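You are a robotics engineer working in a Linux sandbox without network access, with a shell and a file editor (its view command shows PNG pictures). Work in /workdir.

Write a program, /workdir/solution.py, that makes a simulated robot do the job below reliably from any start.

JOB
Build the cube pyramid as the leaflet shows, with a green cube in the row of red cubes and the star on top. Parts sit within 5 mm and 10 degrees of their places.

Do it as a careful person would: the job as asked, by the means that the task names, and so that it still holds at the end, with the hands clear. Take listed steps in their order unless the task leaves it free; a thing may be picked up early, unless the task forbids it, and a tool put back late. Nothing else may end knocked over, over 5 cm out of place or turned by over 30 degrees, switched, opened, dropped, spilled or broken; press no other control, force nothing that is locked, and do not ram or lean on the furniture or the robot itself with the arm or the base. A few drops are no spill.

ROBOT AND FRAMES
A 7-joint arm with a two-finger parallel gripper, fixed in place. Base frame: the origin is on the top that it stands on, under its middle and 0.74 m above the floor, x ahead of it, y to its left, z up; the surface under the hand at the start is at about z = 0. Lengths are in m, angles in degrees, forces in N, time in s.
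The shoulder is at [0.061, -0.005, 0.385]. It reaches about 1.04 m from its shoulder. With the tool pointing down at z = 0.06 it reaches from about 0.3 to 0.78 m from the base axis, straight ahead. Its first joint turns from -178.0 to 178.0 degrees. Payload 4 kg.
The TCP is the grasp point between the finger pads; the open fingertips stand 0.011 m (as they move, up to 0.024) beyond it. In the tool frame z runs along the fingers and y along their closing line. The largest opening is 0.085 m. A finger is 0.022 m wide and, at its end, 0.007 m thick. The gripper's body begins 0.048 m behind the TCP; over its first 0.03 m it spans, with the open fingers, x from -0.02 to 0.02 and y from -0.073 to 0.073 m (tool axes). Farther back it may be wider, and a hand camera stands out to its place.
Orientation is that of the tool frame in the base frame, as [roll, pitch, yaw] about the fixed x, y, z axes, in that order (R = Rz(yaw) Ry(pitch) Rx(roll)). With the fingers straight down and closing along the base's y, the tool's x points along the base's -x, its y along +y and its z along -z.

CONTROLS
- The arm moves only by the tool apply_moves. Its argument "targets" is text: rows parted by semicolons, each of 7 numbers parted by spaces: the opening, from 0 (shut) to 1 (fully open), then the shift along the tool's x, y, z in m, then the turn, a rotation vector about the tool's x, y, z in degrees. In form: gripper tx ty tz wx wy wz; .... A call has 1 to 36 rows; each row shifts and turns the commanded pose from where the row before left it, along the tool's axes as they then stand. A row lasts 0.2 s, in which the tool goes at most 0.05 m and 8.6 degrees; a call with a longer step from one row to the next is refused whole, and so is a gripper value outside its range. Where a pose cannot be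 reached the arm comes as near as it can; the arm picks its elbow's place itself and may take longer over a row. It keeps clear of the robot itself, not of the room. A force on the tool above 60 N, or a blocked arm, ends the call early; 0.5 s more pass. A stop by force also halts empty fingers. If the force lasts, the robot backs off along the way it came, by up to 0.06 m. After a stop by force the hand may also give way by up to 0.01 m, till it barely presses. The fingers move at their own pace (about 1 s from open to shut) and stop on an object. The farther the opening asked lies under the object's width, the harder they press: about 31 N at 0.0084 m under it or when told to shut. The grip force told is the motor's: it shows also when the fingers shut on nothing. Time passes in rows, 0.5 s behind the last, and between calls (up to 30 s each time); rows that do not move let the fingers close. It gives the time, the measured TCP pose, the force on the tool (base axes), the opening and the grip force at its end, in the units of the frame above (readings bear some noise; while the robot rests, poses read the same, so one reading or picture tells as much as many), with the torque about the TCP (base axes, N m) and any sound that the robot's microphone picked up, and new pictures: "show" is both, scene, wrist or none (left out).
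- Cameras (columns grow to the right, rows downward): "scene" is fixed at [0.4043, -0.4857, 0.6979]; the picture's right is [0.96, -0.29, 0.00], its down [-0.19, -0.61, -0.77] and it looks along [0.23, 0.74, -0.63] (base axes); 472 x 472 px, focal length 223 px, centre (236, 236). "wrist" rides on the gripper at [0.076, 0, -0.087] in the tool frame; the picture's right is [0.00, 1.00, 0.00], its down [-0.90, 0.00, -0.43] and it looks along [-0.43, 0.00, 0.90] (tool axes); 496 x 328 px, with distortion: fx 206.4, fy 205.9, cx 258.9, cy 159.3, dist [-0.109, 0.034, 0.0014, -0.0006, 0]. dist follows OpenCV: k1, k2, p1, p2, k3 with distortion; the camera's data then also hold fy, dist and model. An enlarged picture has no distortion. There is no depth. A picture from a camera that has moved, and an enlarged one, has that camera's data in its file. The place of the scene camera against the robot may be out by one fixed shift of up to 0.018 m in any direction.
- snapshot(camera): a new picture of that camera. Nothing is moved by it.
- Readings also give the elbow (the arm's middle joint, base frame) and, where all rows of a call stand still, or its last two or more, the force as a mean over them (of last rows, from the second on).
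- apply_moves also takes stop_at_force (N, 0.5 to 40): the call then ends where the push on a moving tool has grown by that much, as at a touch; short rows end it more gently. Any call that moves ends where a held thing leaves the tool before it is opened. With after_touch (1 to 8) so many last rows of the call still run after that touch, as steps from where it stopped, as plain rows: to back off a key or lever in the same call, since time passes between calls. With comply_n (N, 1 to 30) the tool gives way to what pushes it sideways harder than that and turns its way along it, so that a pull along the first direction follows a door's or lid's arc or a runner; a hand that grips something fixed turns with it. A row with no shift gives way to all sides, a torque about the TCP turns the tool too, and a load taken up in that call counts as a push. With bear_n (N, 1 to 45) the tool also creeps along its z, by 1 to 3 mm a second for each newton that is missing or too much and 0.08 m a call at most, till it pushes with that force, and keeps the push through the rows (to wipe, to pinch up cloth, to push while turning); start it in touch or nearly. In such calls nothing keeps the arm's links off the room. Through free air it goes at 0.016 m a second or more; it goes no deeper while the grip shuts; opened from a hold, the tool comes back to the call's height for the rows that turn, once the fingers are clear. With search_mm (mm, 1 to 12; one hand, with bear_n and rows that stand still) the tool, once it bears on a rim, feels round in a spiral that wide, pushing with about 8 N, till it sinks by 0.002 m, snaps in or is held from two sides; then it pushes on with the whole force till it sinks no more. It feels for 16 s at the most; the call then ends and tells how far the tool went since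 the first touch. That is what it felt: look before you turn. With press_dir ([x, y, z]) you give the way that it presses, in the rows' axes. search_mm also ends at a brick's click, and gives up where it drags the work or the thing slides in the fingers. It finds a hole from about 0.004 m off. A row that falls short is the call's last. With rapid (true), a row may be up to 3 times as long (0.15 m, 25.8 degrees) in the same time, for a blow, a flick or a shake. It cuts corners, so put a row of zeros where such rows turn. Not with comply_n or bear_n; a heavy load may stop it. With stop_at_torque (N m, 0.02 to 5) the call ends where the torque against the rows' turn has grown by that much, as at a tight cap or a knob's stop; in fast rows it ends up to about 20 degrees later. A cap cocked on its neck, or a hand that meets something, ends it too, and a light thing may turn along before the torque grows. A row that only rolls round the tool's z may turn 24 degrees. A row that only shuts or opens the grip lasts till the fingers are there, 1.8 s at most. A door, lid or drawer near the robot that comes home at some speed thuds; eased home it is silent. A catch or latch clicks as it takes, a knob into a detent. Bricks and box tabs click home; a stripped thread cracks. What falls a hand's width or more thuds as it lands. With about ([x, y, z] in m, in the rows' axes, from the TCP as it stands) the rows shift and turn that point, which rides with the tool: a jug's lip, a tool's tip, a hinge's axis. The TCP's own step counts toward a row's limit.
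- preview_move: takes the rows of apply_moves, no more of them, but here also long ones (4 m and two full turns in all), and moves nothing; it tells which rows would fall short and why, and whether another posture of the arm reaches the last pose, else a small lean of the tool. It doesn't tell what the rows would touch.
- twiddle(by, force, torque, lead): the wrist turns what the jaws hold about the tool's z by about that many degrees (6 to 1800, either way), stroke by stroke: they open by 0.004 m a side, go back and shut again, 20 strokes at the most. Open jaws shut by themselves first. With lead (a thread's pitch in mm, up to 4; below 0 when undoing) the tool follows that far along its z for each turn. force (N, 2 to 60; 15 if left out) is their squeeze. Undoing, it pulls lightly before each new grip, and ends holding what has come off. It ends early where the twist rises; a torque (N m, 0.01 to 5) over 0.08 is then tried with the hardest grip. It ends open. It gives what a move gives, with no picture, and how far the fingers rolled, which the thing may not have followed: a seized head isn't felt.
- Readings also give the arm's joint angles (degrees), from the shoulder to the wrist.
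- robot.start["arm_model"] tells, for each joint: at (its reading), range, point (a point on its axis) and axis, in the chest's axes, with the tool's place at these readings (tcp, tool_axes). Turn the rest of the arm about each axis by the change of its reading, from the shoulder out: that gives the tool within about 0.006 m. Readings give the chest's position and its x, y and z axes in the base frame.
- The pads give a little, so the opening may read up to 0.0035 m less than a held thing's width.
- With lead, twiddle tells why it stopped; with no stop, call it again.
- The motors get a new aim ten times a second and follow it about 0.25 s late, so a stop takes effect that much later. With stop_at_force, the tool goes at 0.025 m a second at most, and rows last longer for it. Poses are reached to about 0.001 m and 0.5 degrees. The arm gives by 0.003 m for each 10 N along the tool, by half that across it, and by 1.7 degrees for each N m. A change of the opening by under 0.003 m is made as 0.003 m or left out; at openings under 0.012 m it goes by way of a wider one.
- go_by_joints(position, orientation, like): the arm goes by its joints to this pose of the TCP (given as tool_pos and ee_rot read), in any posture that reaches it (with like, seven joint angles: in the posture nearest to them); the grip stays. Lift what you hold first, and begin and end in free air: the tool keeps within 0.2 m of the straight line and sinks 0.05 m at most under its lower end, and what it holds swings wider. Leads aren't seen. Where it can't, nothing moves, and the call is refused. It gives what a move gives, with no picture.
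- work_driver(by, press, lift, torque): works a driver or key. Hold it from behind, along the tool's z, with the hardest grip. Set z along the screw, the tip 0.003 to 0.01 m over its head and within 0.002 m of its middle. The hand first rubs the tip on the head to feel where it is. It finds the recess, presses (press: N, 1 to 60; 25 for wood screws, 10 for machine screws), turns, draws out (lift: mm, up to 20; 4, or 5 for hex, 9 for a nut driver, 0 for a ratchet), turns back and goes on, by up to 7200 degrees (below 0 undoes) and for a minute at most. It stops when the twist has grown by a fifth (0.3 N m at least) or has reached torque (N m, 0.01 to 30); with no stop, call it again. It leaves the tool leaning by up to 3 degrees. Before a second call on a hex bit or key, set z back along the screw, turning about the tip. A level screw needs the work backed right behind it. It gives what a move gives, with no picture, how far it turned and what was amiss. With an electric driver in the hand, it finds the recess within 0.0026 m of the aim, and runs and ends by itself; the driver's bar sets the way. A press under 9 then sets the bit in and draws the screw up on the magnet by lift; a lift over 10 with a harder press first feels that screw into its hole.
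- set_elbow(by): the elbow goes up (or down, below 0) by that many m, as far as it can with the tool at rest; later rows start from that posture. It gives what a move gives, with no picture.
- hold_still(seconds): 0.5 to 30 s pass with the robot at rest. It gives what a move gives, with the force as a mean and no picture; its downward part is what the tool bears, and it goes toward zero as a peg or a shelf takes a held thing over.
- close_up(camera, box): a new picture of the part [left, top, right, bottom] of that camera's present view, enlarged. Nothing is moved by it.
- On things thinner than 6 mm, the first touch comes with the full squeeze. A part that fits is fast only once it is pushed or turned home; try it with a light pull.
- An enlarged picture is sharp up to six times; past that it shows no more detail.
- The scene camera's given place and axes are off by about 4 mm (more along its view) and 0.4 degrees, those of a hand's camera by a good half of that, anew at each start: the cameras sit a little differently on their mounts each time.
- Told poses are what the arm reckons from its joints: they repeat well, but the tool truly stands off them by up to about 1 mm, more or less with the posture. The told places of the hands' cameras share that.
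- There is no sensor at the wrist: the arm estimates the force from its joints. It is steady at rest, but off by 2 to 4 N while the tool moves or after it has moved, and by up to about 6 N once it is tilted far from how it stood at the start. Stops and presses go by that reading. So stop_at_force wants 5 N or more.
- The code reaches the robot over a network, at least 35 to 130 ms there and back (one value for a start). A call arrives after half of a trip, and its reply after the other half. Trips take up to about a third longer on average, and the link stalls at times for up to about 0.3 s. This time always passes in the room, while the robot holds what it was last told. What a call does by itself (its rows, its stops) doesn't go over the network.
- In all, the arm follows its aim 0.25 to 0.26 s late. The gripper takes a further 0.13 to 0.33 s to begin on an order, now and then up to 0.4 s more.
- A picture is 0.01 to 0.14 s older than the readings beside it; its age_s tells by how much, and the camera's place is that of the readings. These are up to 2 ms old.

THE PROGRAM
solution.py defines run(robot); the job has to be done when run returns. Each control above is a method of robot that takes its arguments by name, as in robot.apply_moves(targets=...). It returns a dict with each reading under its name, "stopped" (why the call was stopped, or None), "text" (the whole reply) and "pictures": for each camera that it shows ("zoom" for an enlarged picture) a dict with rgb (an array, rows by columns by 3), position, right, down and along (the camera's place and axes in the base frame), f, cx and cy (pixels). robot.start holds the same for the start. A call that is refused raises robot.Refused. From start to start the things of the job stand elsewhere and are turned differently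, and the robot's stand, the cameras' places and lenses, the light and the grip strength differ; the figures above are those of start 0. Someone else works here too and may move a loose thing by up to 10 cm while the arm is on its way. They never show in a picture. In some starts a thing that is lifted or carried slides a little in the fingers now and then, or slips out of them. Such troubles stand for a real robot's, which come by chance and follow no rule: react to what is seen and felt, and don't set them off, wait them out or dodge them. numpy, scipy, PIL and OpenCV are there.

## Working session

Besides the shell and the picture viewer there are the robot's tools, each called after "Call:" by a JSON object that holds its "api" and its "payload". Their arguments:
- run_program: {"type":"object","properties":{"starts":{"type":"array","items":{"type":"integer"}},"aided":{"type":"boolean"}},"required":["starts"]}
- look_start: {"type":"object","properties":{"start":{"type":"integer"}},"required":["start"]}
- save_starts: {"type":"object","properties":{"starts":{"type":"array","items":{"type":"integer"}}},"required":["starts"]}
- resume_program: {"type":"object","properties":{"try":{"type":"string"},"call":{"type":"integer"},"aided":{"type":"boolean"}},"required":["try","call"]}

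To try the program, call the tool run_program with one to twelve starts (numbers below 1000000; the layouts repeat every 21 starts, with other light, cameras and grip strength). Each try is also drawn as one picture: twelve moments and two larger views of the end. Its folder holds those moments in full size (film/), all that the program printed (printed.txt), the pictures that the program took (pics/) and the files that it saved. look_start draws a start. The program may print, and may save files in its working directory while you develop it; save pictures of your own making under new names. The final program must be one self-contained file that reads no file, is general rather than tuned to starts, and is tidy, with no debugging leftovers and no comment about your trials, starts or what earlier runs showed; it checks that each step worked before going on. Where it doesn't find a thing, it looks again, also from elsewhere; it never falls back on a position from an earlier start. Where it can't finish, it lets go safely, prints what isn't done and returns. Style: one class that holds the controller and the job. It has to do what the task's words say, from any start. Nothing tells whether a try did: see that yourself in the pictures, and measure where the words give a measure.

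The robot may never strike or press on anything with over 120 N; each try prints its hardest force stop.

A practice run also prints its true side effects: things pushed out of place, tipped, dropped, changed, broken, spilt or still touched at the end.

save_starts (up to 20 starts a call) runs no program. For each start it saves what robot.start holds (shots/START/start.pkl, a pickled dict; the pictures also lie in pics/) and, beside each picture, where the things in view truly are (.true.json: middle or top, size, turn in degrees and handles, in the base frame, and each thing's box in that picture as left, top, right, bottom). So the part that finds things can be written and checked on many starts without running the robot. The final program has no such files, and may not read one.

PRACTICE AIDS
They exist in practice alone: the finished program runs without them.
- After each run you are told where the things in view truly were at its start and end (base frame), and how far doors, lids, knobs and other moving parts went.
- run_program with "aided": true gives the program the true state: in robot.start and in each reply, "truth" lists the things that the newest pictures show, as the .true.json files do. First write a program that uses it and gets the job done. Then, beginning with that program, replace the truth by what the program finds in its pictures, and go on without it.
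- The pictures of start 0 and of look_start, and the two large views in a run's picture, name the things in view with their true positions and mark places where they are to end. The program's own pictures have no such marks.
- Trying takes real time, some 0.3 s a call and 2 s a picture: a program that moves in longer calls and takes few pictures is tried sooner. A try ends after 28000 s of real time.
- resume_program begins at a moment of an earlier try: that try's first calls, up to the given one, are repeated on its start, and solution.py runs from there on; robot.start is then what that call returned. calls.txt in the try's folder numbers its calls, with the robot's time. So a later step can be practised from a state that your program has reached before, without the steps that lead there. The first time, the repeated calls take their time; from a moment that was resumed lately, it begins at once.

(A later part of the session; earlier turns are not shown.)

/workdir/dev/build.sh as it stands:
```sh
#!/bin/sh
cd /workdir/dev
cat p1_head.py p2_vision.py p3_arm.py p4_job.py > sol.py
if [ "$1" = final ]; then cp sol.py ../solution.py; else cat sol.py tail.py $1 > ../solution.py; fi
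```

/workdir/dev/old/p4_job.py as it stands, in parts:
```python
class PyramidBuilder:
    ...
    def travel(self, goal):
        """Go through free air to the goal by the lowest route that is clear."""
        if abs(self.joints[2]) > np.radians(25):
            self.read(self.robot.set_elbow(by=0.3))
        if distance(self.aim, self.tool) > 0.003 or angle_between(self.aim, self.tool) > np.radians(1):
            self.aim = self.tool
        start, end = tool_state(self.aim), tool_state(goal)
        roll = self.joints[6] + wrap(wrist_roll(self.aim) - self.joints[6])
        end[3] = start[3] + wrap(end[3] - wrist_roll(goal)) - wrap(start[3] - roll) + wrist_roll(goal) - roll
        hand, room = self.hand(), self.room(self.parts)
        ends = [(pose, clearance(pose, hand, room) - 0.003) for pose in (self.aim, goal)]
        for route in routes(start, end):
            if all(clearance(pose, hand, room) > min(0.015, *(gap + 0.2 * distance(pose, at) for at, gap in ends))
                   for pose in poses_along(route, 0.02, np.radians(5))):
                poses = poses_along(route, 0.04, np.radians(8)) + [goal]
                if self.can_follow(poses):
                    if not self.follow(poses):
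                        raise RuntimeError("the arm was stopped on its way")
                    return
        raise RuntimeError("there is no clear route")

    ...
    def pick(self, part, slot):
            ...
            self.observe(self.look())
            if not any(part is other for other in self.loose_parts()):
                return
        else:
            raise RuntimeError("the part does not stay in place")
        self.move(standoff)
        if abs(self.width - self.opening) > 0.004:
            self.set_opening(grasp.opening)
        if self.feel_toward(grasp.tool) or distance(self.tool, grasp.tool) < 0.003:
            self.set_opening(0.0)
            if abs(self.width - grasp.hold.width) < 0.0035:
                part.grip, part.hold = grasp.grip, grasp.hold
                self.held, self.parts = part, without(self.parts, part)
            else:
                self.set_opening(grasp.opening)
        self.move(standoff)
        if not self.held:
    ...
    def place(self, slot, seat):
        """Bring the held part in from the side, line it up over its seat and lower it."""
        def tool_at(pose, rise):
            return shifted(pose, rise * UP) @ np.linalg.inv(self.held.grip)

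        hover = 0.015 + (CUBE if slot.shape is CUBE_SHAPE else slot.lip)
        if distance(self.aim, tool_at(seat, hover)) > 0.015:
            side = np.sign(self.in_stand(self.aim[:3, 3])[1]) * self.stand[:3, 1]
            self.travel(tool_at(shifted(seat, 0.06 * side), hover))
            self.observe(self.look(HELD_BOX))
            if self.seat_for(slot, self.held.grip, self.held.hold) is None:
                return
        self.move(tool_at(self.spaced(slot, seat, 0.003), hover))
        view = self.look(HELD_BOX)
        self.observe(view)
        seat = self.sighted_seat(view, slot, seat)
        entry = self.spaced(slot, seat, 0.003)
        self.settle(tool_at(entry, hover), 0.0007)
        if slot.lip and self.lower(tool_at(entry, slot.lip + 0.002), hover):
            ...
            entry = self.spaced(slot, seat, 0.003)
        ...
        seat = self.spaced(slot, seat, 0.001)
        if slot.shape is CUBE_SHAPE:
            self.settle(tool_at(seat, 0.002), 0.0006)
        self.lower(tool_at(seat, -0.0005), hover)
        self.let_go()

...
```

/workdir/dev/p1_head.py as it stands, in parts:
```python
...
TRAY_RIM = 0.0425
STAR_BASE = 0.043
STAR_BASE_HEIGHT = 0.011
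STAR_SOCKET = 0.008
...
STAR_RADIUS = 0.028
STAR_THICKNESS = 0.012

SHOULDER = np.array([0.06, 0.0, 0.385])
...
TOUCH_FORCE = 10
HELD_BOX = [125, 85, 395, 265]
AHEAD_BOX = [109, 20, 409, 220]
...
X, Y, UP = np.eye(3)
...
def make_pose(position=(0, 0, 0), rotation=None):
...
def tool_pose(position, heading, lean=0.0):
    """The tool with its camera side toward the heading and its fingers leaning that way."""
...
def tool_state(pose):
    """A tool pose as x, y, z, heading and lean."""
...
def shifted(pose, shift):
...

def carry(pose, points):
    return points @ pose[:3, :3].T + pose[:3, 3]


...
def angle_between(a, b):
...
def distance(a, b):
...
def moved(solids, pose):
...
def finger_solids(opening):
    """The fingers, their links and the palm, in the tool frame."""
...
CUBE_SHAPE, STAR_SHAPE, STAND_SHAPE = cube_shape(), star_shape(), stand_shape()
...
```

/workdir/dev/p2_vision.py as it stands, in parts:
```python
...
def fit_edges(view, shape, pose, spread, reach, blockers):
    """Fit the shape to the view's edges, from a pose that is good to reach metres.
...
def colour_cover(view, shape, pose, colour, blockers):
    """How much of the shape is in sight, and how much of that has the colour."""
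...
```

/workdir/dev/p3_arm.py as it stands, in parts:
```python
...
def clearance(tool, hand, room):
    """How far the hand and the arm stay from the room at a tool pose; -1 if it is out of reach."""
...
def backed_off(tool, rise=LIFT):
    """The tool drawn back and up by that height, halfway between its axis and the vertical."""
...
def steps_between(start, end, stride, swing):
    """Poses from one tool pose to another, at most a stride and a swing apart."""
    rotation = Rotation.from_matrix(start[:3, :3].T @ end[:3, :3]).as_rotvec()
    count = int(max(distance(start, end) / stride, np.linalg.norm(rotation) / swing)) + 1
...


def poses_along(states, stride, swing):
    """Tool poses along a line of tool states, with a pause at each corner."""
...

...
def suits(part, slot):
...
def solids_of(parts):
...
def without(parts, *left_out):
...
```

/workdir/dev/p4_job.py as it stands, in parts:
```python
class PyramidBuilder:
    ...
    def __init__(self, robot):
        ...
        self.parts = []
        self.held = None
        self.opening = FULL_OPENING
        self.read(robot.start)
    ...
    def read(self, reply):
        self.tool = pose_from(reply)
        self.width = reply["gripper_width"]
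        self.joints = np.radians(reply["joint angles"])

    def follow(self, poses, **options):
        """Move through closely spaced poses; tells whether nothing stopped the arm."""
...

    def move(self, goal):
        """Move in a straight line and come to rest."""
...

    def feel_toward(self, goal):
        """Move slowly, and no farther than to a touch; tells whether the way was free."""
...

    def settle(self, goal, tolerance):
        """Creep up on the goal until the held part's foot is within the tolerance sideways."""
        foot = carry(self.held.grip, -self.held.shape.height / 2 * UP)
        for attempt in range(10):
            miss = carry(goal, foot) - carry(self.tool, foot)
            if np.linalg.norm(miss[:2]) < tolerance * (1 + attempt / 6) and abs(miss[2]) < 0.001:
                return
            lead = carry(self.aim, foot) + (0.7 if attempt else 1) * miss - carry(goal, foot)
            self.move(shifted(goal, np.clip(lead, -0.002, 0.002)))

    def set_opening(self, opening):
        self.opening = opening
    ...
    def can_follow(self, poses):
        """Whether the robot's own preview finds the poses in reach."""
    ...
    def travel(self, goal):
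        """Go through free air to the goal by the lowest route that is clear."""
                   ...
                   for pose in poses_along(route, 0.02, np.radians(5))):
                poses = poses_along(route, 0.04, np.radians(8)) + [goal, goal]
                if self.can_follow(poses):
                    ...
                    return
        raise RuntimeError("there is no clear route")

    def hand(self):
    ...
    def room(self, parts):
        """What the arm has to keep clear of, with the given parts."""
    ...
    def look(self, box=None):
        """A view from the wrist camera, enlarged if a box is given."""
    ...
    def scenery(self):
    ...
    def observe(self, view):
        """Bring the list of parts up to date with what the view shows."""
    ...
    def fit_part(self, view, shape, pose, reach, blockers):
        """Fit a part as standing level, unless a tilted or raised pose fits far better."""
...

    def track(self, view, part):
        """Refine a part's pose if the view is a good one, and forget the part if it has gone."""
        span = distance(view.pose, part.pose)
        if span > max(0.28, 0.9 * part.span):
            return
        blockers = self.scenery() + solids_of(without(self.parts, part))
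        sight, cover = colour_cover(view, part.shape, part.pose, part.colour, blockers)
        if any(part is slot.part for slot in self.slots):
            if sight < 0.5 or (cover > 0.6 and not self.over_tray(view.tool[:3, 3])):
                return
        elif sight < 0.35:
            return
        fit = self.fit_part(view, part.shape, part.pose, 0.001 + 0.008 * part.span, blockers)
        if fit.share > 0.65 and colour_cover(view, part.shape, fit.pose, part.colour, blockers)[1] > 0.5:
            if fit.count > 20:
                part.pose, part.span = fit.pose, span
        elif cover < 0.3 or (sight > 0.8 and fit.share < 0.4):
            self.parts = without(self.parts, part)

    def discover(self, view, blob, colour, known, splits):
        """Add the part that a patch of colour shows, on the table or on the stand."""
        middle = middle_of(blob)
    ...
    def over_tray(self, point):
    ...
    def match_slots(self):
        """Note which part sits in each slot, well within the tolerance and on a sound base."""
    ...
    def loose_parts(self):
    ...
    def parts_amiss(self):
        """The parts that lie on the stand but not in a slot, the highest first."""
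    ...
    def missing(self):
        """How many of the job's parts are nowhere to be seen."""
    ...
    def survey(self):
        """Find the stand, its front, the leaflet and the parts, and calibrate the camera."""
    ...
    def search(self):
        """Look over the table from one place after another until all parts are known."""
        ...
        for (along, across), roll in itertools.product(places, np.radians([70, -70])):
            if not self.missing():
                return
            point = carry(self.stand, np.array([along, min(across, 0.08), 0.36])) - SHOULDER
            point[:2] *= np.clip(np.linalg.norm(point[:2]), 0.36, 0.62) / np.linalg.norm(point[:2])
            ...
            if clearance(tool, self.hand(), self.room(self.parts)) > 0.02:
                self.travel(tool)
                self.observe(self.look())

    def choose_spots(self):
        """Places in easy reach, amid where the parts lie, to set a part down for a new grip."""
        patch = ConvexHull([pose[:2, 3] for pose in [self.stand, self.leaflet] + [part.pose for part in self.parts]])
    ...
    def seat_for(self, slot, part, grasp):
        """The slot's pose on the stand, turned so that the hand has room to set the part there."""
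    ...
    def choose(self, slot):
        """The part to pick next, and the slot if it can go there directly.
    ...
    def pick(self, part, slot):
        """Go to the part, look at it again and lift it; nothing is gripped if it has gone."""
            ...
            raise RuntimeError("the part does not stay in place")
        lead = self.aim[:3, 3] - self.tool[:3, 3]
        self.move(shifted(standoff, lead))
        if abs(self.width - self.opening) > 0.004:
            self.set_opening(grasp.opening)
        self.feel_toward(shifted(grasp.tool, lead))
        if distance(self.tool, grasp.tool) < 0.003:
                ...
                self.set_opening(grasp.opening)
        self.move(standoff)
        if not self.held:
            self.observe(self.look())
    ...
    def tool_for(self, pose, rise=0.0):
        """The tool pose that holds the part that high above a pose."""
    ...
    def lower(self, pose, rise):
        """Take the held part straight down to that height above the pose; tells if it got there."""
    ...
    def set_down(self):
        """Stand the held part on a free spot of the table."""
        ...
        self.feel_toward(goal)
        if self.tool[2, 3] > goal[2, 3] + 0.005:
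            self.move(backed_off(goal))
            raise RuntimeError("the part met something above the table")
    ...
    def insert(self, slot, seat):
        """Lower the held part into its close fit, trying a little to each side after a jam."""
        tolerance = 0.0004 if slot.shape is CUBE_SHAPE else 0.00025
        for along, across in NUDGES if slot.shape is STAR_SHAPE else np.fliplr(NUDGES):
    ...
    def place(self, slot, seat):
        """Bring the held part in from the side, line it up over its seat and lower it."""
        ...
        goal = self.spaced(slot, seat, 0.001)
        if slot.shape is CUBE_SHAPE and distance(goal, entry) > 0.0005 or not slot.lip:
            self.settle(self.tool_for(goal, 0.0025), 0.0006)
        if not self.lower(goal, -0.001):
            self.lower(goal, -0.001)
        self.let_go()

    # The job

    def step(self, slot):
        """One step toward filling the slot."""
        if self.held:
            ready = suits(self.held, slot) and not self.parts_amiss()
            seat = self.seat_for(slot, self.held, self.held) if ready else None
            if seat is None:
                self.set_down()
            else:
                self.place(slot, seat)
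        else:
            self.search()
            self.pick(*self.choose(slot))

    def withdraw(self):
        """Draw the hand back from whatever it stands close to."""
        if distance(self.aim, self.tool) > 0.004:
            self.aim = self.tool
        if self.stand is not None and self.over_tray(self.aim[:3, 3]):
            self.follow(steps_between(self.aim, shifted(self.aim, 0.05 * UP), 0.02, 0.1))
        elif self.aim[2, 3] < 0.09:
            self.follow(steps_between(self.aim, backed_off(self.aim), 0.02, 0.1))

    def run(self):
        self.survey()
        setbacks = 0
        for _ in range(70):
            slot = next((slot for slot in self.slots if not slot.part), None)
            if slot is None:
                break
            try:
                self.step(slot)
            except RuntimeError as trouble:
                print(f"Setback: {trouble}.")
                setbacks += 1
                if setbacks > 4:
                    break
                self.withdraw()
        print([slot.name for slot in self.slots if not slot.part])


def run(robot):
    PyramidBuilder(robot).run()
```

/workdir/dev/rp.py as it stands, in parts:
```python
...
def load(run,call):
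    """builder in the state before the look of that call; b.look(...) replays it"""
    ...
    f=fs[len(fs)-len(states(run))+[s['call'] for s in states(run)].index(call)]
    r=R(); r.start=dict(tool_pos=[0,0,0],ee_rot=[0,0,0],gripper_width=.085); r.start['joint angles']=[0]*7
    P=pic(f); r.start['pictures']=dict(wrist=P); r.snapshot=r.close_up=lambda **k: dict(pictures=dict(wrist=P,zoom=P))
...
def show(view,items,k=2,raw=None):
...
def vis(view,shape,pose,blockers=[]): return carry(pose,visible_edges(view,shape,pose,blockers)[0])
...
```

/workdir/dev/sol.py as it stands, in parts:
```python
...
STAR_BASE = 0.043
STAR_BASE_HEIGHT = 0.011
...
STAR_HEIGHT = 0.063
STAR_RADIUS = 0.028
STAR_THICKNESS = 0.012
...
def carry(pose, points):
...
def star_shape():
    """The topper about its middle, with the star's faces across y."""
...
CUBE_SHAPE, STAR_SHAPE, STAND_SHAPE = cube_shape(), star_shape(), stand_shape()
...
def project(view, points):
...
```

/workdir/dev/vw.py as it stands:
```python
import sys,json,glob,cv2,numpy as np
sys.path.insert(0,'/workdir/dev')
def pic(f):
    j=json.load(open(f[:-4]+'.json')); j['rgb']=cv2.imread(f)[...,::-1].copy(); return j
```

Call:
{"api": "run_program", "payload": {"starts": [0]}}

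```text
start 0: the program ran to its end; ended at 587 s after 416 calls; force stops 0; side effects: none; picture: runs/013_start0/film.png
truly, at the start (base frame, m): cube middle [0.431, 0.265, 0.018], turned 153.0 degrees; cube middle [0.388, 0.171, 0.018], turned -90.0 degrees; cube middle [0.767, -0.028, 0.018], turned -53.0 degrees; cube middle [0.466, 0.188, 0.018], turned 99.0 degrees; cube middle [0.593, -0.088, 0.018], turned -75.0 degrees; cube middle [0.426, -0.076, 0.018], turned -164.0 degrees; cube middle [0.56, 0.249, 0.018], turned 165.0 degrees; cube middle [0.578, 0.132, 0.018], turned -49.0 degrees; cube middle [0.8, 0.041, 0.018], turned 131.0 degrees; cube middle [0.667, 0.162, 0.018], turned -3.0 degrees; cube middle [0.282, 0.165, 0.018], turned 38.0 degrees; cube middle [0.154, 0.159, 0.018], turned 152.0 degrees; cube middle [0.577, 0.017, 0.018], turned -164.0 degrees; cube middle [0.415, 0.036, 0.018], turned 55.0 degrees; cube middle [0.243, 0.235, 0.018], turned 5.0 degrees; star topper middle [0.776, 0.138, 0.032], turned -159.0 degrees
truly, at the end (base frame, m): cube middle [0.498, 0.1, 0.054], turned 90.0 degrees; cube middle [0.424, 0.1, 0.054], turned 180.0 degrees; cube middle [0.48, 0.101, 0.162], turned -90.0 degrees; cube middle [0.386, 0.101, 0.054], turned 90.0 degrees; cube middle [0.442, 0.101, 0.162], turned -89.0 degrees; cube middle [0.479, 0.1, 0.09], turned -180.0 degrees; cube middle [0.442, 0.101, 0.09], turned -180.0 degrees; cube middle [0.404, 0.101, 0.09], turned -90.0 degrees; cube middle [0.46, 0.1, 0.198], turned 91.0 degrees; cube middle [0.423, 0.101, 0.126], turned 0.0 degrees; cube middle [0.516, 0.1, 0.09], turned 0.0 degrees; cube middle [0.498, 0.101, 0.126], turned -90.0 degrees; cube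 middle [0.534, 0.1, 0.054], turned 180.0 degrees; cube middle [0.461, 0.101, 0.054], turned 0.0 degrees; cube middle [0.461, 0.1, 0.126], turned -90.0 degrees; star topper middle [0.459, 0.101, 0.239], turned -179.0 degrees
[]
```

View /workdir/runs/013_start0/film.png

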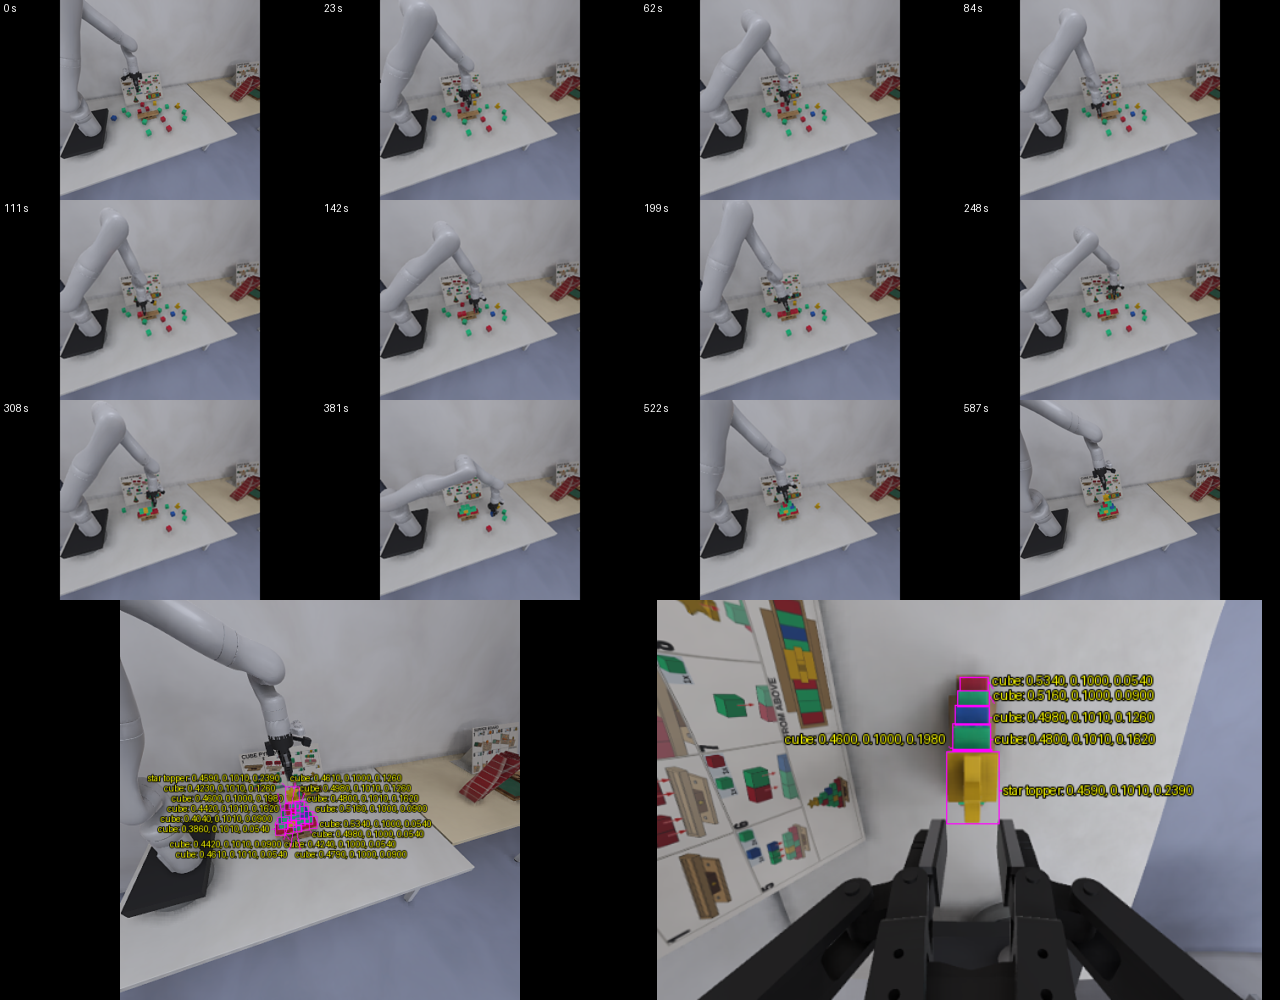

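```bash
cd /workdir/runs/013_start0; grep -v " move " log.txt | cut -c1-165 > /tmp/l; sed -n 1,32p /tmp/l; echo ...; sed -n '/PICK.*star/,/END/p' /tmp/l; grep -c JAM /tmp/l; grep -E "TROUBLE|GONE|MOVED|SLID|SET DOWN" /tmp/l
```

```text
[15 18s]   rim 1.0 232 mount [-0.2, -0.0, 1.3] [0.1, 0.6, 0.1] stand [460.9, 99.6] -0.39
[18 23s]   rim 1.0 225 mount [0.1, 0.8, 1.7] [-3.7, -0.1, -0.5] stand [460.8, 101.4] -0.37
[21 27s]   rim 1.0 232 mount [0.1, 0.5, 2.0] [-3.8, -0.1, -0.4] stand [460.9, 101.3] -0.36
[21 27s] CAL mount [0.1, 0.5, 2.0] [-3.8, -0.1, -0.4] stand [460.9, 101.3] -0.36 leaflet [477.0, 327.0, 0.0] yaw 1.4 tilt 0.0
[21 27s]   NEW 14
[21 27s]   NEW green@[767.5, -27.9, 18.0] yaw 44.7 tilt 0.0
[21 27s]   NEW green@[802.2, 41.4, 18.0] yaw 40.1 tilt 0.0
[21 27s] PICK blue@[157.6, 162.4, 18.0] yaw 64.0 tilt 0.0 for None
[28 43s] SET DOWN
[31 48s]   grip [2.3, 0.0, 17.3] change [0.0, 0.0, 0.0] [0. 0. 0.] share 1.0 41 free [1.7, -0.3, 17.0] 0.3 
[31 48s]   MOVED green@[429.2, -71.7, 18.0] yaw 19.4 tilt 0.0 4.3
[32 48s]   grip [1.9, -0.1, 17.2] change [-0.4, -0.1, -0.1] [ 0. -0. -0.] share 0.98 36 free [1.9, -0.3, 17.0] 0.2 
[37 57s]   RELEASED seen [224.8, -49.2, 18.0] 5.6 tilt 0.0 span 0.19 filled 0
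[37 57s] PICK red@[468.4, 189.4, 18.0] yaw 9.4 tilt 0.0 for red cube 1 of row 1
[44 71s] PLACE red cube 1 of row 1
[47 73s]   grip [-0.9, -0.0, 14.0] change [-0.8, -0.0, 0.1] [ 0.   0.1 -0. ] share 0.86 38 free [-1.0, -0.1, 14.1] 1.8 
[47 73s]   rim 1.0 94 mount [0.3, 0.2, 1.9] [-4.9, -0.3, -2.0] stand [460.1, 100.6] -0.31
[49 75s]   grip [-0.3, -0.1, 13.7] change [0.6, -0.0, -0.3] [-0.  -0.1 -0. ] share 0.93 36 free [0.1, -0.1, 13.4] 2.4 
[49 75s]   rim 0.96 77 mount [0.4, 0.2, 2.0] [-4.9, -0.5, -2.0] stand [460.2, 100.8] -0.32
[50 78s]   lower ok to 9.5 at [0.5, 0.3, 9.9] in stand [-71.4, 0.3, 63.9] f [0.5, 2.1, 1.4] [-0.34, 0.13, 0.07]
[51 78s]   grip [-0.1, -0.2, 13.7] change [0.2, -0.2, 0.0] [-0.   0.2 -0. ] share 1.0 45 free [-0.2, -0.4, 13.6] 2.3 
[51 78s]   rim 0.97 68 mount [0.5, -0.0, 2.1] [-5.7, -0.8, -2.1] stand [460.2, 100.7] -0.32
[54 82s]   lower ok to 2.5 at [-0.3, -0.2, 2.0] in stand [-72.2, -0.2, 56.0] f [1.7, 3.3, 1.4] [-0.41, 0.25, 0.0]
[56 84s]   lower ok to -1.0 at [0.2, 0.8, 0.2] in stand [-73.7, 0.8, 54.2] f [1.0, 2.4, 5.5] [-0.29, 0.27, 0.07]
[59 88s]   MOVED green@[426.2, -74.9, 18.0] yaw 14.6 tilt 0.0 4.3
[59 88s]   RELEASED seen [-73.2, 0.6, 54.0] 0.4 tilt 0.0 span 0.19 filled 1
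[59 88s] PICK red@[389.1, 172.6, 18.0] yaw 0.1 tilt 0.0 for red cube 2 of row 1
[62 92s]   MOVED green@[280.7, 166.6, 18.0] yaw 39.1 tilt 0.0 4.3
[66 101s] PLACE red cube 2 of row 1
[69 105s]   grip [0.1, 0.2, 13.9] change [-0.1, 0.2, -0.4] [-0. -0.  0.] share 0.98 39 free [0.4, 0.3, 13.7] 1.7 
[69 105s]   rim 0.99 106 mount [0.5, 0.0, 2.1] [-5.4, -0.6, -1.5] stand [460.2, 100.5] -0.35
[71 107s]   grip [-0.3, -0.1, 14.2] change [-0.3, -0.3, 0.3] [ 0.   0.2 -0.1] share 0.94 42 free [-0.5, -0.2, 14.2] 1.9 
...
[377 527s] PICK yellow*@[777.3, 138.7, 31.5] yaw 21.6 tilt 0.0 for star
[384 540s] PLACE star
[387 543s]   grip [-0.7, 0.1, 17.9] change [-0.3, 0.1, -0.6] [0.  0.1 0. ] share 0.69 49 free [-0.6, 0.1, 17.5] 0.1 
[389 548s]   grip [-0.6, 0.0, 18.0] change [0.1, -0.1, 0.1] [0.  0.1 0. ] share 0.73 52 free [-0.7, 0.0, 18.0] 0.5 
[400 566s]   lower ok to 11.0 at [-0.2, 0.4, 10.9] in stand [-1.1, -0.2, 250.4] f [-0.7, 2.3, 0.9] [-0.37, -0.04, 0.11]
[401 566s]   grip [-0.6, 0.0, 18.0] change [0.0, -0.0, 0.0] [-0. -0. -0.] share 0.7 50 free [-0.7, 0.0, 18.1] 0.5 
[412 583s]   lower ok to 4.0 at [-0.2, 0.8, 4.4] in stand [-1.1, 0.3, 243.9] f [-0.1, 1.8, 2.0] [-0.18, 0.01, 0.12]
[413 584s]   lower ok to -1.0 at [0.3, 1.0, -0.7] in stand [-0.6, 0.5, 238.8] f [-1.1, 1.5, 5.2] [-0.06, -0.11, 0.18]
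[416 587s]   RELEASED seen [0.1, 0.3, 239.5] 0.3 tilt 0.0 span 0.2 filled 16
[416 587s] END real 482 cpu 31
0
[28 43s] SET DOWN
[31 48s]   MOVED green@[429.2, -71.7, 18.0] yaw 19.4 tilt 0.0 4.3
[59 88s]   MOVED green@[426.2, -74.9, 18.0] yaw 14.6 tilt 0.0 4.3
[62 92s]   MOVED green@[280.7, 166.6, 18.0] yaw 39.1 tilt 0.0 4.3
```

```bash
cd /workdir/runs/013_start0; sed -n '/PLACE star/,/END/p' log.txt | grep " move " | cut -c1-130; grep "lower" log.txt | grep -v "to -1.0" | cut -c1-80 | head -30
```

```text
[386 543s]  move 12  [461.0, 160.6, 277.1] [-0.1, 4.9] err [1.6, -0.9, -3.8] j [-3, 27, -37, 104, 23, 52, -44] w 11.9 f [1.2, 1.5,
[388 548s]  move 5  [460.7, 100.4, 276.4] [0.4, 4.9] err [1.9, -0.6, -4.0] j [-14, 25, -39, 108, 23, 50, -36] w 11.9 f [-1.2, 2.5,
[390 553s]  move 3  [458.9, 101.1, 278.2] [0.4, 4.9] err [2.1, -0.7, -4.3] j [-14, 24, -39, 108, 23, 50, -36] w 11.9 f [-1.0, 2.7,
[391 554s]  move 3  [458.9, 101.1, 278.2] [0.4, 4.9] err [2.2, -0.7, -4.3] j [-14, 24, -39, 108, 23, 50, -36] w 11.9 f [-1.1, 2.6,
[392 555s]  move 3  [458.9, 101.1, 278.2] [0.4, 4.9] err [2.2, -0.7, -4.3] j [-14, 24, -39, 108, 23, 50, -36] w 11.9 f [-1.0, 2.6,
[393 556s]  move 3  [458.9, 101.1, 278.2] [0.4, 4.9] err [2.2, -0.7, -4.3] j [-14, 24, -39, 108, 23, 50, -36] w 11.9 f [-1.1, 2.7,
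[394 558s]  move 3  [458.9, 101.1, 278.2] [0.4, 4.9] err [2.2, -0.7, -4.3] j [-14, 24, -39, 108, 23, 50, -36] w 11.9 f [-0.9, 2.6,
[395 559s]  move 3  [458.9, 101.1, 278.2] [0.4, 4.9] err [2.2, -0.6, -4.3] j [-14, 24, -39, 108, 23, 50, -36] w 11.9 f [-1.1, 2.7,
[396 560s]  move 3  [458.9, 101.1, 278.2] [0.4, 4.9] err [2.2, -0.6, -4.3] j [-14, 24, -39, 108, 23, 50, -36] w 11.9 f [-1.1, 2.8,
[397 562s]  move 3  [458.9, 101.1, 278.2] [0.4, 4.9] err [2.2, -0.6, -4.3] j [-14, 24, -39, 108, 23, 50, -36] w 11.9 f [-1.0, 2.7,
[398 563s]  move 3  [458.9, 101.1, 278.2] [0.4, 4.9] err [2.2, -0.6, -4.3] j [-14, 24, -39, 108, 23, 50, -36] w 11.9 f [-1.1, 2.7,
[399 564s]  move 3  [458.9, 101.1, 278.2] [0.4, 4.9] err [2.2, -0.6, -4.3] j [-14, 24, -39, 108, 23, 50, -36] w 11.9 f [-1.1, 2.7,
[400 566s]  move 5 F [458.5, 101.4, 268.4] [0.4, 4.8] err [1.8, -0.3, -4.4] j [-13, 25, -38, 109, 24, 49, -37] w 11.9 f [-0.7, 2.3
[402 570s]  move 3  [458.5, 101.2, 266.7] [0.4, 4.9] err [1.6, -0.2, -3.8] j [-13, 26, -38, 109, 24, 48, -37] w 11.9 f [-0.4, 1.9,
[403 572s]  move 3  [458.6, 101.2, 266.8] [0.4, 4.9] err [1.6, -0.2, -3.7] j [-13, 26, -38, 109, 24, 48, -37] w 11.9 f [-0.5, 1.9,
[404 573s]  move 3  [458.6, 101.2, 266.8] [0.4, 4.9] err [1.6, -0.1, -3.7] j [-13, 26, -38, 109, 24, 48, -37] w 11.9 f [-0.4, 2.0,
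[405 574s]  move 3  [458.6, 101.2, 266.8] [0.4, 4.9] err [1.6, -0.0, -3.7] j [-13, 26, -38, 109, 24, 48, -37] w 11.9 f [-0.4, 2.0,
[406 575s]  move 3  [458.6, 101.2, 266.8] [0.4, 4.9] err [1.6, 0.0, -3.7] j [-13, 26, -38, 109, 24, 48, -37] w 11.9 f [-0.5, 2.0, 
[407 576s]  move 3  [458.7, 100.7, 266.6] [0.4, 4.9] err [1.7, -0.4, -3.9] j [-13, 26, -38, 109, 24, 48, -37] w 11.9 f [-0.6, 2.7,
[408 578s]  move 3  [458.8, 100.7, 266.7] [0.4, 4.9] err [1.9, -0.7, -3.8] j [-13, 26, -38, 109, 24, 48, -37] w 11.9 f [-0.5, 2.8,
[409 579s]  move 3  [458.8, 100.7, 266.7] [0.4, 4.9] err [2.1, -0.9, -3.8] j [-13, 26, -38, 109, 24, 48, -37] w 11.9 f [-0.6, 2.7,
[410 580s]  move 3  [458.8, 100.7, 266.7] [0.4, 4.9] err [2.1, -1.2, -3.8] j [-13, 26, -38, 109, 24, 48, -37] w 11.9 f [-0.6, 2.8,
[411 582s]  move 3  [459.0, 101.8, 266.6] [0.4, 4.9] err [2.3, -0.4, -3.9] j [-13, 26, -38, 109, 24, 48, -37] w 11.9 f [-0.8, 2.1,
[412 583s]  move 3 F [458.5, 101.8, 261.9] [0.4, 4.9] err [1.8, -0.4, -3.5] j [-12, 26, -38, 109, 24, 48, -38] w 11.9 f [-0.1, 1.8
[413 584s]  move 3 F [459.0, 102.0, 256.8] [0.4, 4.9] err [2.3, -0.2, -3.2] j [-12, 26, -38, 110, 25, 47, -38] w 11.9 f [-1.1, 1.5
[414 585s]  move 1  [458.8, 102.2, 255.9] [0.4, 4.9] err [2.1, -0.0, -4.1] j [-12, 26, -37, 110, 25, 47, -38] w 26.4 f [-1.5, 1.6,
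[415 587s]  move 6  [455.5, 102.1, 334.6] [0.4, 4.9] err [2.1, -0.1, -3.4] j [-16, 19, -41, 103, 17, 59, -31] w 26.4 f [0.4, 1.8, 
[50 78s]   lower ok to 9.5 at [0.5, 0.3, 9.9] in stand [-71.4, 0.3, 63.9] f [0.5
[54 82s]   lower ok to 2.5 at [-0.3, -0.2, 2.0] in stand [-72.2, -0.2, 56.0] f [
[73 111s]   lower ok to 9.5 at [-0.0, 0.2, 9.7] in stand [-34.2, 0.2, 63.7] f [-
[75 113s]   lower ok to 2.5 at [-0.1, -0.2, 2.8] in stand [-34.3, -0.2, 56.8] f 
[94 138s]   lower ok to 9.5 at [-0.4, 0.1, 9.9] in stand [71.5, 0.1, 63.9] f [0.
[99 143s]   lower ok to 2.5 at [0.1, -0.5, 1.4] in stand [72.0, -0.5, 55.4] f [0
[119 172s]   lower ok to 9.5 at [0.2, -0.7, 9.0] in stand [35.6, -0.7, 63.0] f [
[122 174s]   lower ok to 2.5 at [0.1, 0.4, 2.4] in stand [34.9, 0.4, 56.4] f [0.
[142 202s]   lower ok to 9.5 at [-0.4, -0.5, 9.6] in stand [0.1, -0.5, 63.6] f [
[147 207s]   lower ok to 2.5 at [0.1, 0.2, 2.1] in stand [0.6, 0.2, 56.1] f [0.2
[164 232s]   lower ok to 3.0 at [0.2, 0.1, 2.8] in stand [-56.1, 0.1, 92.8] f [-
[182 257s]   lower ok to 3.0 at [0.5, -0.3, 2.7] in stand [-16.3, -0.3, 92.7] f 
[200 281s]   lower ok to 3.0 at [-0.5, -0.0, 2.4] in stand [20.7, -0.0, 92.4] f 
[221 311s]   lower ok to 3.0 at [-0.1, 0.5, 2.7] in stand [57.1, 0.5, 92.7] f [0
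[240 338s]   lower ok to 3.0 at [0.1, -0.3, 2.8] in stand [-37.4, -0.3, 128.8] f
[258 365s]   lower ok to 3.0 at [0.4, -0.1, 2.1] in stand [2.7, -0.1, 128.1] f [
[279 394s]   lower ok to 3.0 at [0.1, 0.6, 2.4] in stand [40.3, 0.6, 128.4] f [-
[302 425s]   lower ok to 3.0 at [-0.2, -0.1, 3.3] in stand [-19.0, -0.1, 165.3] 
[326 461s]   lower ok to 3.0 at [0.1, -0.0, 2.8] in stand [21.4, -0.0, 164.8] f 
[363 510s]   lower ok to 3.0 at [0.5, -0.7, 3.0] in stand [0.5, -0.7, 201.0] f [
[400 566s]   lower ok to 11.0 at [-0.2, 0.4, 10.9] in stand [-1.1, -0.2, 250.4] 
[412 583s]   lower ok to 4.0 at [-0.2, 0.8, 4.4] in stand [-1.1, 0.3, 243.9] f [
```

```bash
cd /workdir/dev; cat > t11.py <<'E'
from rp import *
np.set_printoptions(suppress=True,linewidth=200,precision=2)
ims=[]
for c in map(int,sys.argv[2:]):
    b=load(sys.argv[1],c); v=b.look(HELD_BOX); b.observe(v); hand=v.hand; v.hand=moved(finger_solids(b.width),b.tool)
    P=b.tool@b.held.grip
    f=fit_edges(v,b.held.shape,P,np.r_[.001,.0007,.0005,.003,.005,.003],.002,solids_of(b.parts))
    it=[(vis(v,b.held.shape,P,solids_of(b.parts)),(255,0,0)),(f.places,(0,0,255))]; v.hand=hand
    it+=[(vis(v,p.shape,p.pose,b.scenery()+solids_of(without(b.parts,p))),(255,0,255)) for p in b.parts]
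    im=show(v,it,4,b.picture['rgb'])
    ims.append(im[100:1200,600:1400])
cv2.imwrite('a.png',np.hstack(ims))
E
python3 t11.py 013 389 401
```

```text
(no output)
```

View /workdir/dev/a.png

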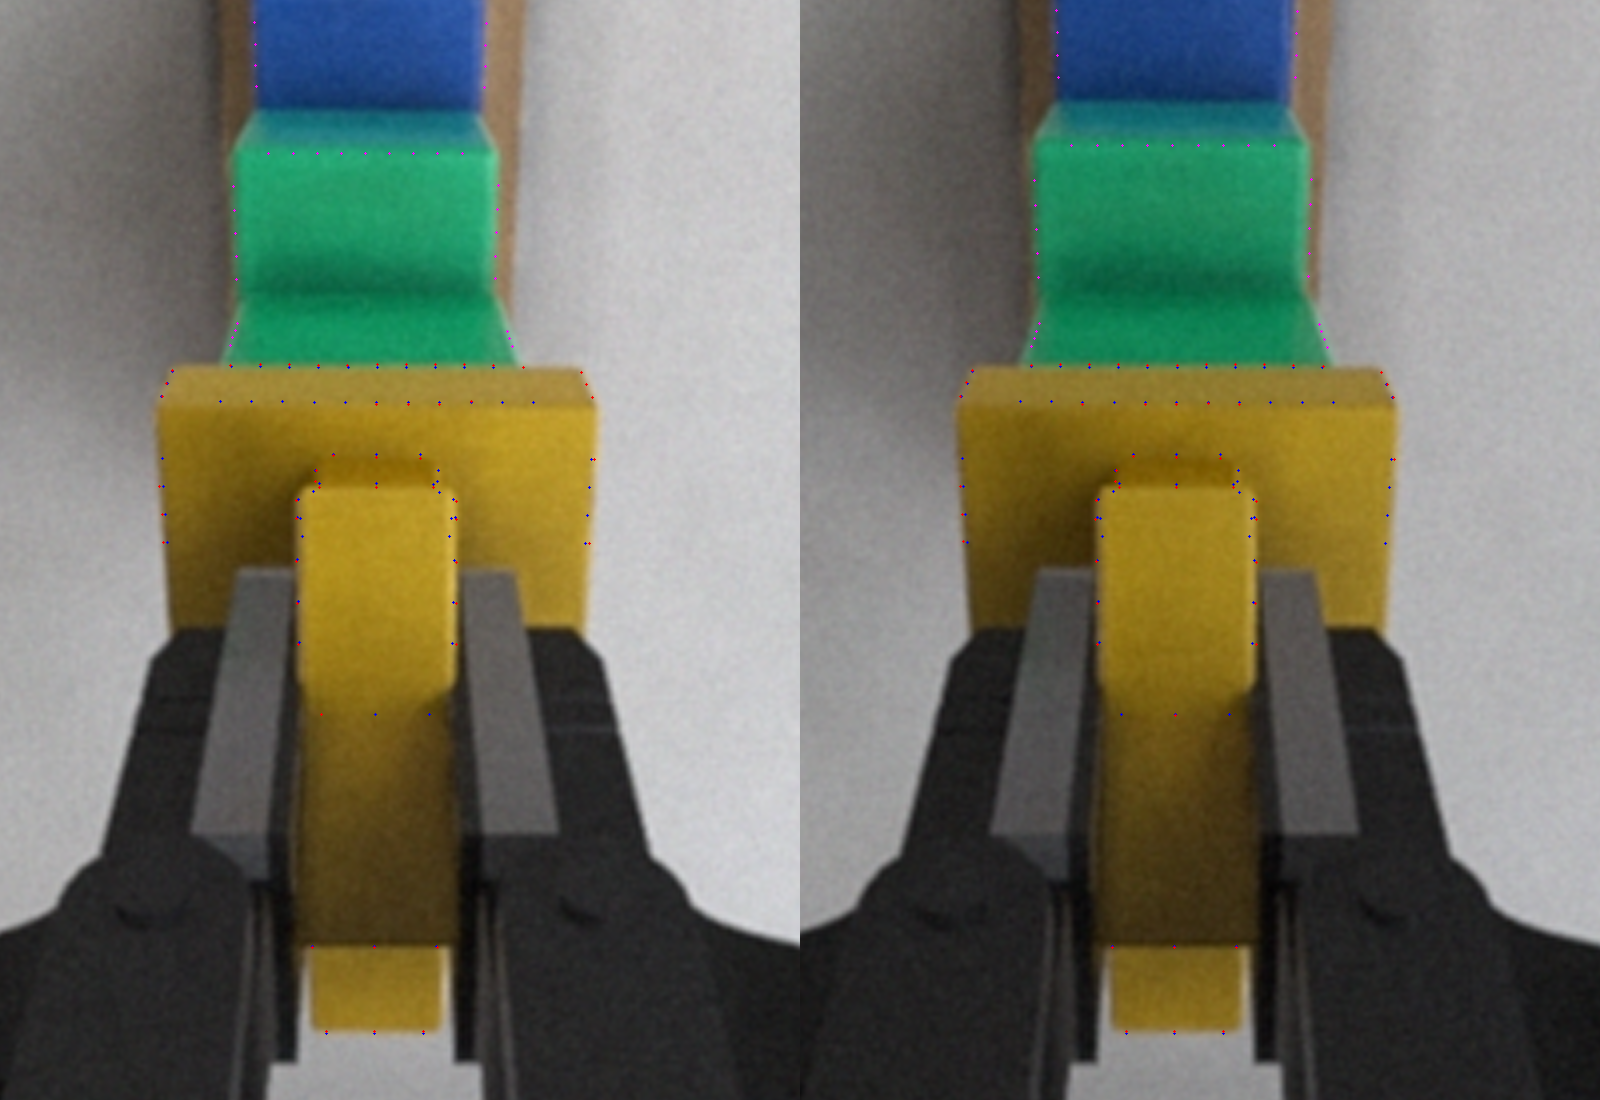

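```bash
cd /workdir/dev; cat > t12.py <<'E'
from rp import *
import sol
np.set_printoptions(suppress=True,linewidth=200,precision=2)
run='013'
V=[]
for c in (380,387,389,401,416):
    b=load(run,c); held=b.held; b.held=None; v=b.look()
    p=held or next(p for p in b.parts if p.shape is STAR_SHAPE)
    P=b.tool@held.grip if held else p.pose
    V.append((v,P,solids_of(without(b.parts,p))))
def score(**k):
    for n,x in k.items(): setattr(sol,n,x)
    sh=sol.star_shape(); out=[]
    for v,P,bl in V:
        f=fit_edges(v,sh,P,np.r_[.002,.002,.002,.01,.01,.02],.002,bl)
        m=((project(v,carry(f.pose,f.points))-f.places)*f.normals).sum(1)
        out.append((f.share,np.sqrt((m**2).mean())))
    return np.array(out)
base=dict(STAR_BASE=.043,STAR_BASE_HEIGHT=.011,STAR_HEIGHT=.063,STAR_RADIUS=.028,STAR_THICKNESS=.012)
def total(d):
    o=score(**d); return (o[:,0]*(1-o[:,1]**2)).sum(),o
best,o=total(base); print(best,o.T)
for it in range(3):
    for n in base:
        for s in (.0005,-.0005,.001,-.001):
            d=dict(base); d[n]=round(d[n]+s,5); t,o=total(d)
            if t>best+.01: best,base=t,d; print(round(t,2),n,d[n],o[:,0],o[:,1])
print(base)
E
python3 t12.py
```

```text
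3.135611061245662 [[0.92 0.7  0.7  0.7  0.85]
 [0.44 0.48 0.49 0.46 0.32]]
3.34 STAR_BASE 0.0435 [0.91 0.77 0.76 0.77 0.84] [0.39 0.47 0.47 0.47 0.29]
3.51 STAR_BASE_HEIGHT 0.0115 [0.91 0.81 0.76 0.79 0.89] [0.39 0.41 0.41 0.43 0.32]
3.78 STAR_BASE_HEIGHT 0.0125 [0.91 0.87 0.86 0.87 0.88] [0.37 0.36 0.42 0.42 0.28]
3.96 STAR_THICKNESS 0.0125 [0.91 0.91 0.93 0.94 0.87] [0.36 0.33 0.38 0.39 0.35]
{'STAR_BASE': 0.0435, 'STAR_BASE_HEIGHT': 0.0125, 'STAR_HEIGHT': 0.063, 'STAR_RADIUS': 0.028, 'STAR_THICKNESS': 0.0125}
```

```bash
cd /workdir/dev; python3 - <<'E'
def sub(s,a,b,new):
    i=s.index(a); j=s.index(b,i); return s[:i]+new+s[j:]
s=open('p1_head.py').read()
s=s.replace("STAR_BASE = 0.043\n","STAR_BASE = 0.0436\n").replace("STAR_BASE_HEIGHT = 0.011","STAR_BASE_HEIGHT = 0.012").replace("STAR_THICKNESS = 0.012\n","STAR_THICKNESS = 0.0124\n")
s=s.replace('''def carry(''','''def blend(start, end, share):
    """The pose that share of the way from one pose to another."""
    rotation = Rotation.from_matrix(start[:3, :3].T @ end[:3, :3]).as_rotvec()
    return make_pose(start[:3, 3] + share * (end[:3, 3] - start[:3, 3]),
                     (Rotation.from_matrix(start[:3, :3]) * Rotation.from_rotvec(share * rotation)).as_matrix())


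def carry(''',1)
open('p1_head.py','w').write(s)
s=open('p3_arm.py').read()
s=sub(s,"    rotation = Rotation.from_matrix(start[:3, :3].T","def poses_along",'''    count = int(max(distance(start, end) / stride, angle_between(start, end) / swing)) + 1
    return [blend(start, end, share) for share in np.arange(1, count + 1) / count]


''')
open('p3_arm.py','w').write(s)
s=open('p4_job.py').read()
s=s.replace('''        self.width = reply["gripper_width"]
''','''        self.width = reply["gripper_width"]
        self.force = np.array(reply["contact_force"])
''')
s=s.replace('''        self.held = None
        self.opening = FULL''','''        self.lost = 0
        self.held = None
        self.opening = FULL''')
s=sub(s,"    def move(self","    def feel_toward",'''    def glide(self, poses):
        """Move through free air and come to rest; what the arm then misses by corrects the aim."""
        if not self.follow(poses + poses[-1:] * 2) or distance(self.tool, self.aim) > 0.008:
            raise RuntimeError("the arm was stopped on its way")
        self.aim = blend(self.aim, self.tool, 0.6)

    def move(self, goal):
        self.glide(steps_between(self.aim, goal, 0.025, np.radians(6)))

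''')
s=sub(s,"    def settle(self","    def set_opening",'''    def settle(self, goal, tolerance):
        """Creep up on the goal until the held part's foot is that near it sideways, or touches."""
        foot, force = carry(self.held.grip, -self.held.shape.height / 2 * UP), self.force
        for attempt in range(8):
            miss = carry(goal, foot) - carry(self.tool, foot)
            if (np.linalg.norm(miss[:2]) < tolerance * (1 + attempt / 6) and abs(miss[2]) < 0.001
                    or np.linalg.norm(self.force - force) > 6):
                return
            self.move(goal)

''')
s=sub(s,"                poses = poses_along(route, 0.04","        raise RuntimeError(\"there is no clear route",'''                poses = poses_along(route, 0.04, np.radians(8)) + [goal]
                if self.can_follow(poses):
                    self.glide(poses)
                    return
''')
s=sub(s,"    def track(self","    def discover(",'''    def track(self, view, part):
        """Refine a part's pose if the view is a good one, and forget the part if it has gone."""
        filled = [slot for slot in self.slots if slot.part]
        span = distance(view.pose, part.pose)
        if span > max(0.45, part.span) or any(part is below.part for slot in filled for below in slot.rests_on):
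            return
        blockers = self.scenery() + solids_of(without(self.parts, part))
        sight, cover = colour_cover(view, part.shape, part.pose, part.colour, blockers)
        seated = any(part is slot.part for slot in filled)
        good_view = self.over_tray(view.tool[:3, 3]) if seated else span < max(0.28, 0.9 * part.span)
        if sight < (0.5 if seated else 0.35) or (cover > 0.5 and not good_view):
            return
        fit = self.fit_part(view, part.shape, part.pose, 0.001 + 0.008 * part.span, blockers)
        if fit.share > 0.65 and colour_cover(view, part.shape, fit.pose, part.colour, blockers)[1] > 0.5:
            if fit.count > 20:
                part.pose, part.span = fit.pose, span
        elif cover < 0.3 or (sight > 0.8 and fit.share < 0.4):
            self.parts = without(self.parts, part)
        self.match_slots()

''')
s=s.replace('''        lead = self.aim[:3, 3] - self.tool[:3, 3]
        self.move(shifted(standoff, lead))
''','''        self.move(standoff)
''').replace("self.feel_toward(shifted(grasp.tool, lead))","self.feel_toward(grasp.tool)")
s=s.replace('''            if not self.missing():
                return
            point =''','''            if not self.missing():
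                break
            point =''').replace('''                self.travel(tool)
                self.observe(self.look())

    def choose_spots''','''                self.travel(tool)
                self.observe(self.look())
        self.lost = self.missing()

    def choose_spots''')
s=s.replace('''        if self.tool[2, 3] > goal[2, 3] + 0.005:
''','''        if self.tool[2, 3] > goal[2, 3] + 0.025:
''')
s=s.replace('''        if slot.shape is CUBE_SHAPE and distance(goal, entry) > 0.0005 or not slot.lip:
            self.settle(self.tool_for(goal, 0.0025), 0.0006)
        if not self.lower(goal, -0.001):
            self.lower(goal, -0.001)
''','''        if slot.shape is CUBE_SHAPE:
            self.settle(self.tool_for(goal, 0.0025), 0.0007)
        self.lower(goal, -0.001)
''')
s=s.replace("0.0004 if slot.shape is CUBE_SHAPE else 0.00025","0.0004 if slot.shape is CUBE_SHAPE else 0.0003")
s=sub(s,"    # The job","def run(robot)",'''    # The job

    def fill(self, slot):
        """One step toward filling the slot."""
        if self.held:
            ready = suits(self.held, slot) and not self.parts_amiss()
            seat = self.seat_for(slot, self.held, self.held) if ready else None
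            if seat is None:
                self.set_down()
            else:
                self.place(slot, seat)
            return
        if self.missing() > self.lost or not any(suits(part, slot) for part in self.loose_parts()):
            self.search()
        slot = self.open_slots()[0] if self.open_slots() else None
        if slot:
            self.pick(*self.choose(slot))

    def open_slots(self):
        return [slot for slot in self.slots if not slot.part]

    def inspect(self):
        """Take the hand clear of the pyramid and look at it once more, from the side."""
        for across in (-0.11, 0.11):
            tool = tool_pose(carry(self.stand, np.array([0, across, 0.37])), tool_state(self.aim)[3])
            if clearance(tool, self.hand(), self.room(self.parts)) > 0.03:
                self.travel(tool)
                break
        self.observe(self.look())

    def withdraw(self):
        """Draw the hand back from whatever it stands close to."""
        if distance(self.aim, self.tool) > 0.004:
            self.aim = self.tool
        if self.aim[2, 3] < 0.09 or (self.stand is not None and self.over_tray(self.aim[:3, 3])):
            self.move(backed_off(self.aim, 0.05))

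    def attempt(self, *steps):
        """Take the steps in turn; tells whether all of them worked."""
        try:
            for step in steps:
                step()
        except (RuntimeError, self.robot.Refused) as trouble:
            print(f"Setback: {trouble}.")
            return False
        return True

    def advance(self):
        """Do what is next."""
        if not self.spots:
            self.survey()
        else:
            self.fill(self.open_slots()[0])
        if not self.open_slots():
            self.inspect()

    def run(self):
        setbacks = 0
        for _ in range(MOST_STEPS):
            if not self.attempt(self.advance):
                setbacks += 1
                self.attempt(self.withdraw)
            if not self.open_slots():
                print("The pyramid stands, with the star on top.")
                return
            if setbacks > MOST_SETBACKS:
                break
        for _ in range(3):
            if self.held and not self.attempt(self.set_down):
                self.attempt(self.withdraw)
        print("Not done:", ", ".join(slot.name for slot in self.open_slots()))


''')
open('p4_job.py','w').write(s)
s=open('p1_head.py').read()
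s=s.replace("HELD_BOX =","MOST_STEPS = 90\nMOST_SETBACKS = 8\nHELD_BOX =")
open('p1_head.py','w').write(s)
s=open('rp.py').read()
s=s.replace("gripper_width=.085)","gripper_width=.085,contact_force=[0,0,0])")
open('rp.py','w').write(s)
E
./build.sh; python3 -c "import sol"
```

```text
(no output)
```

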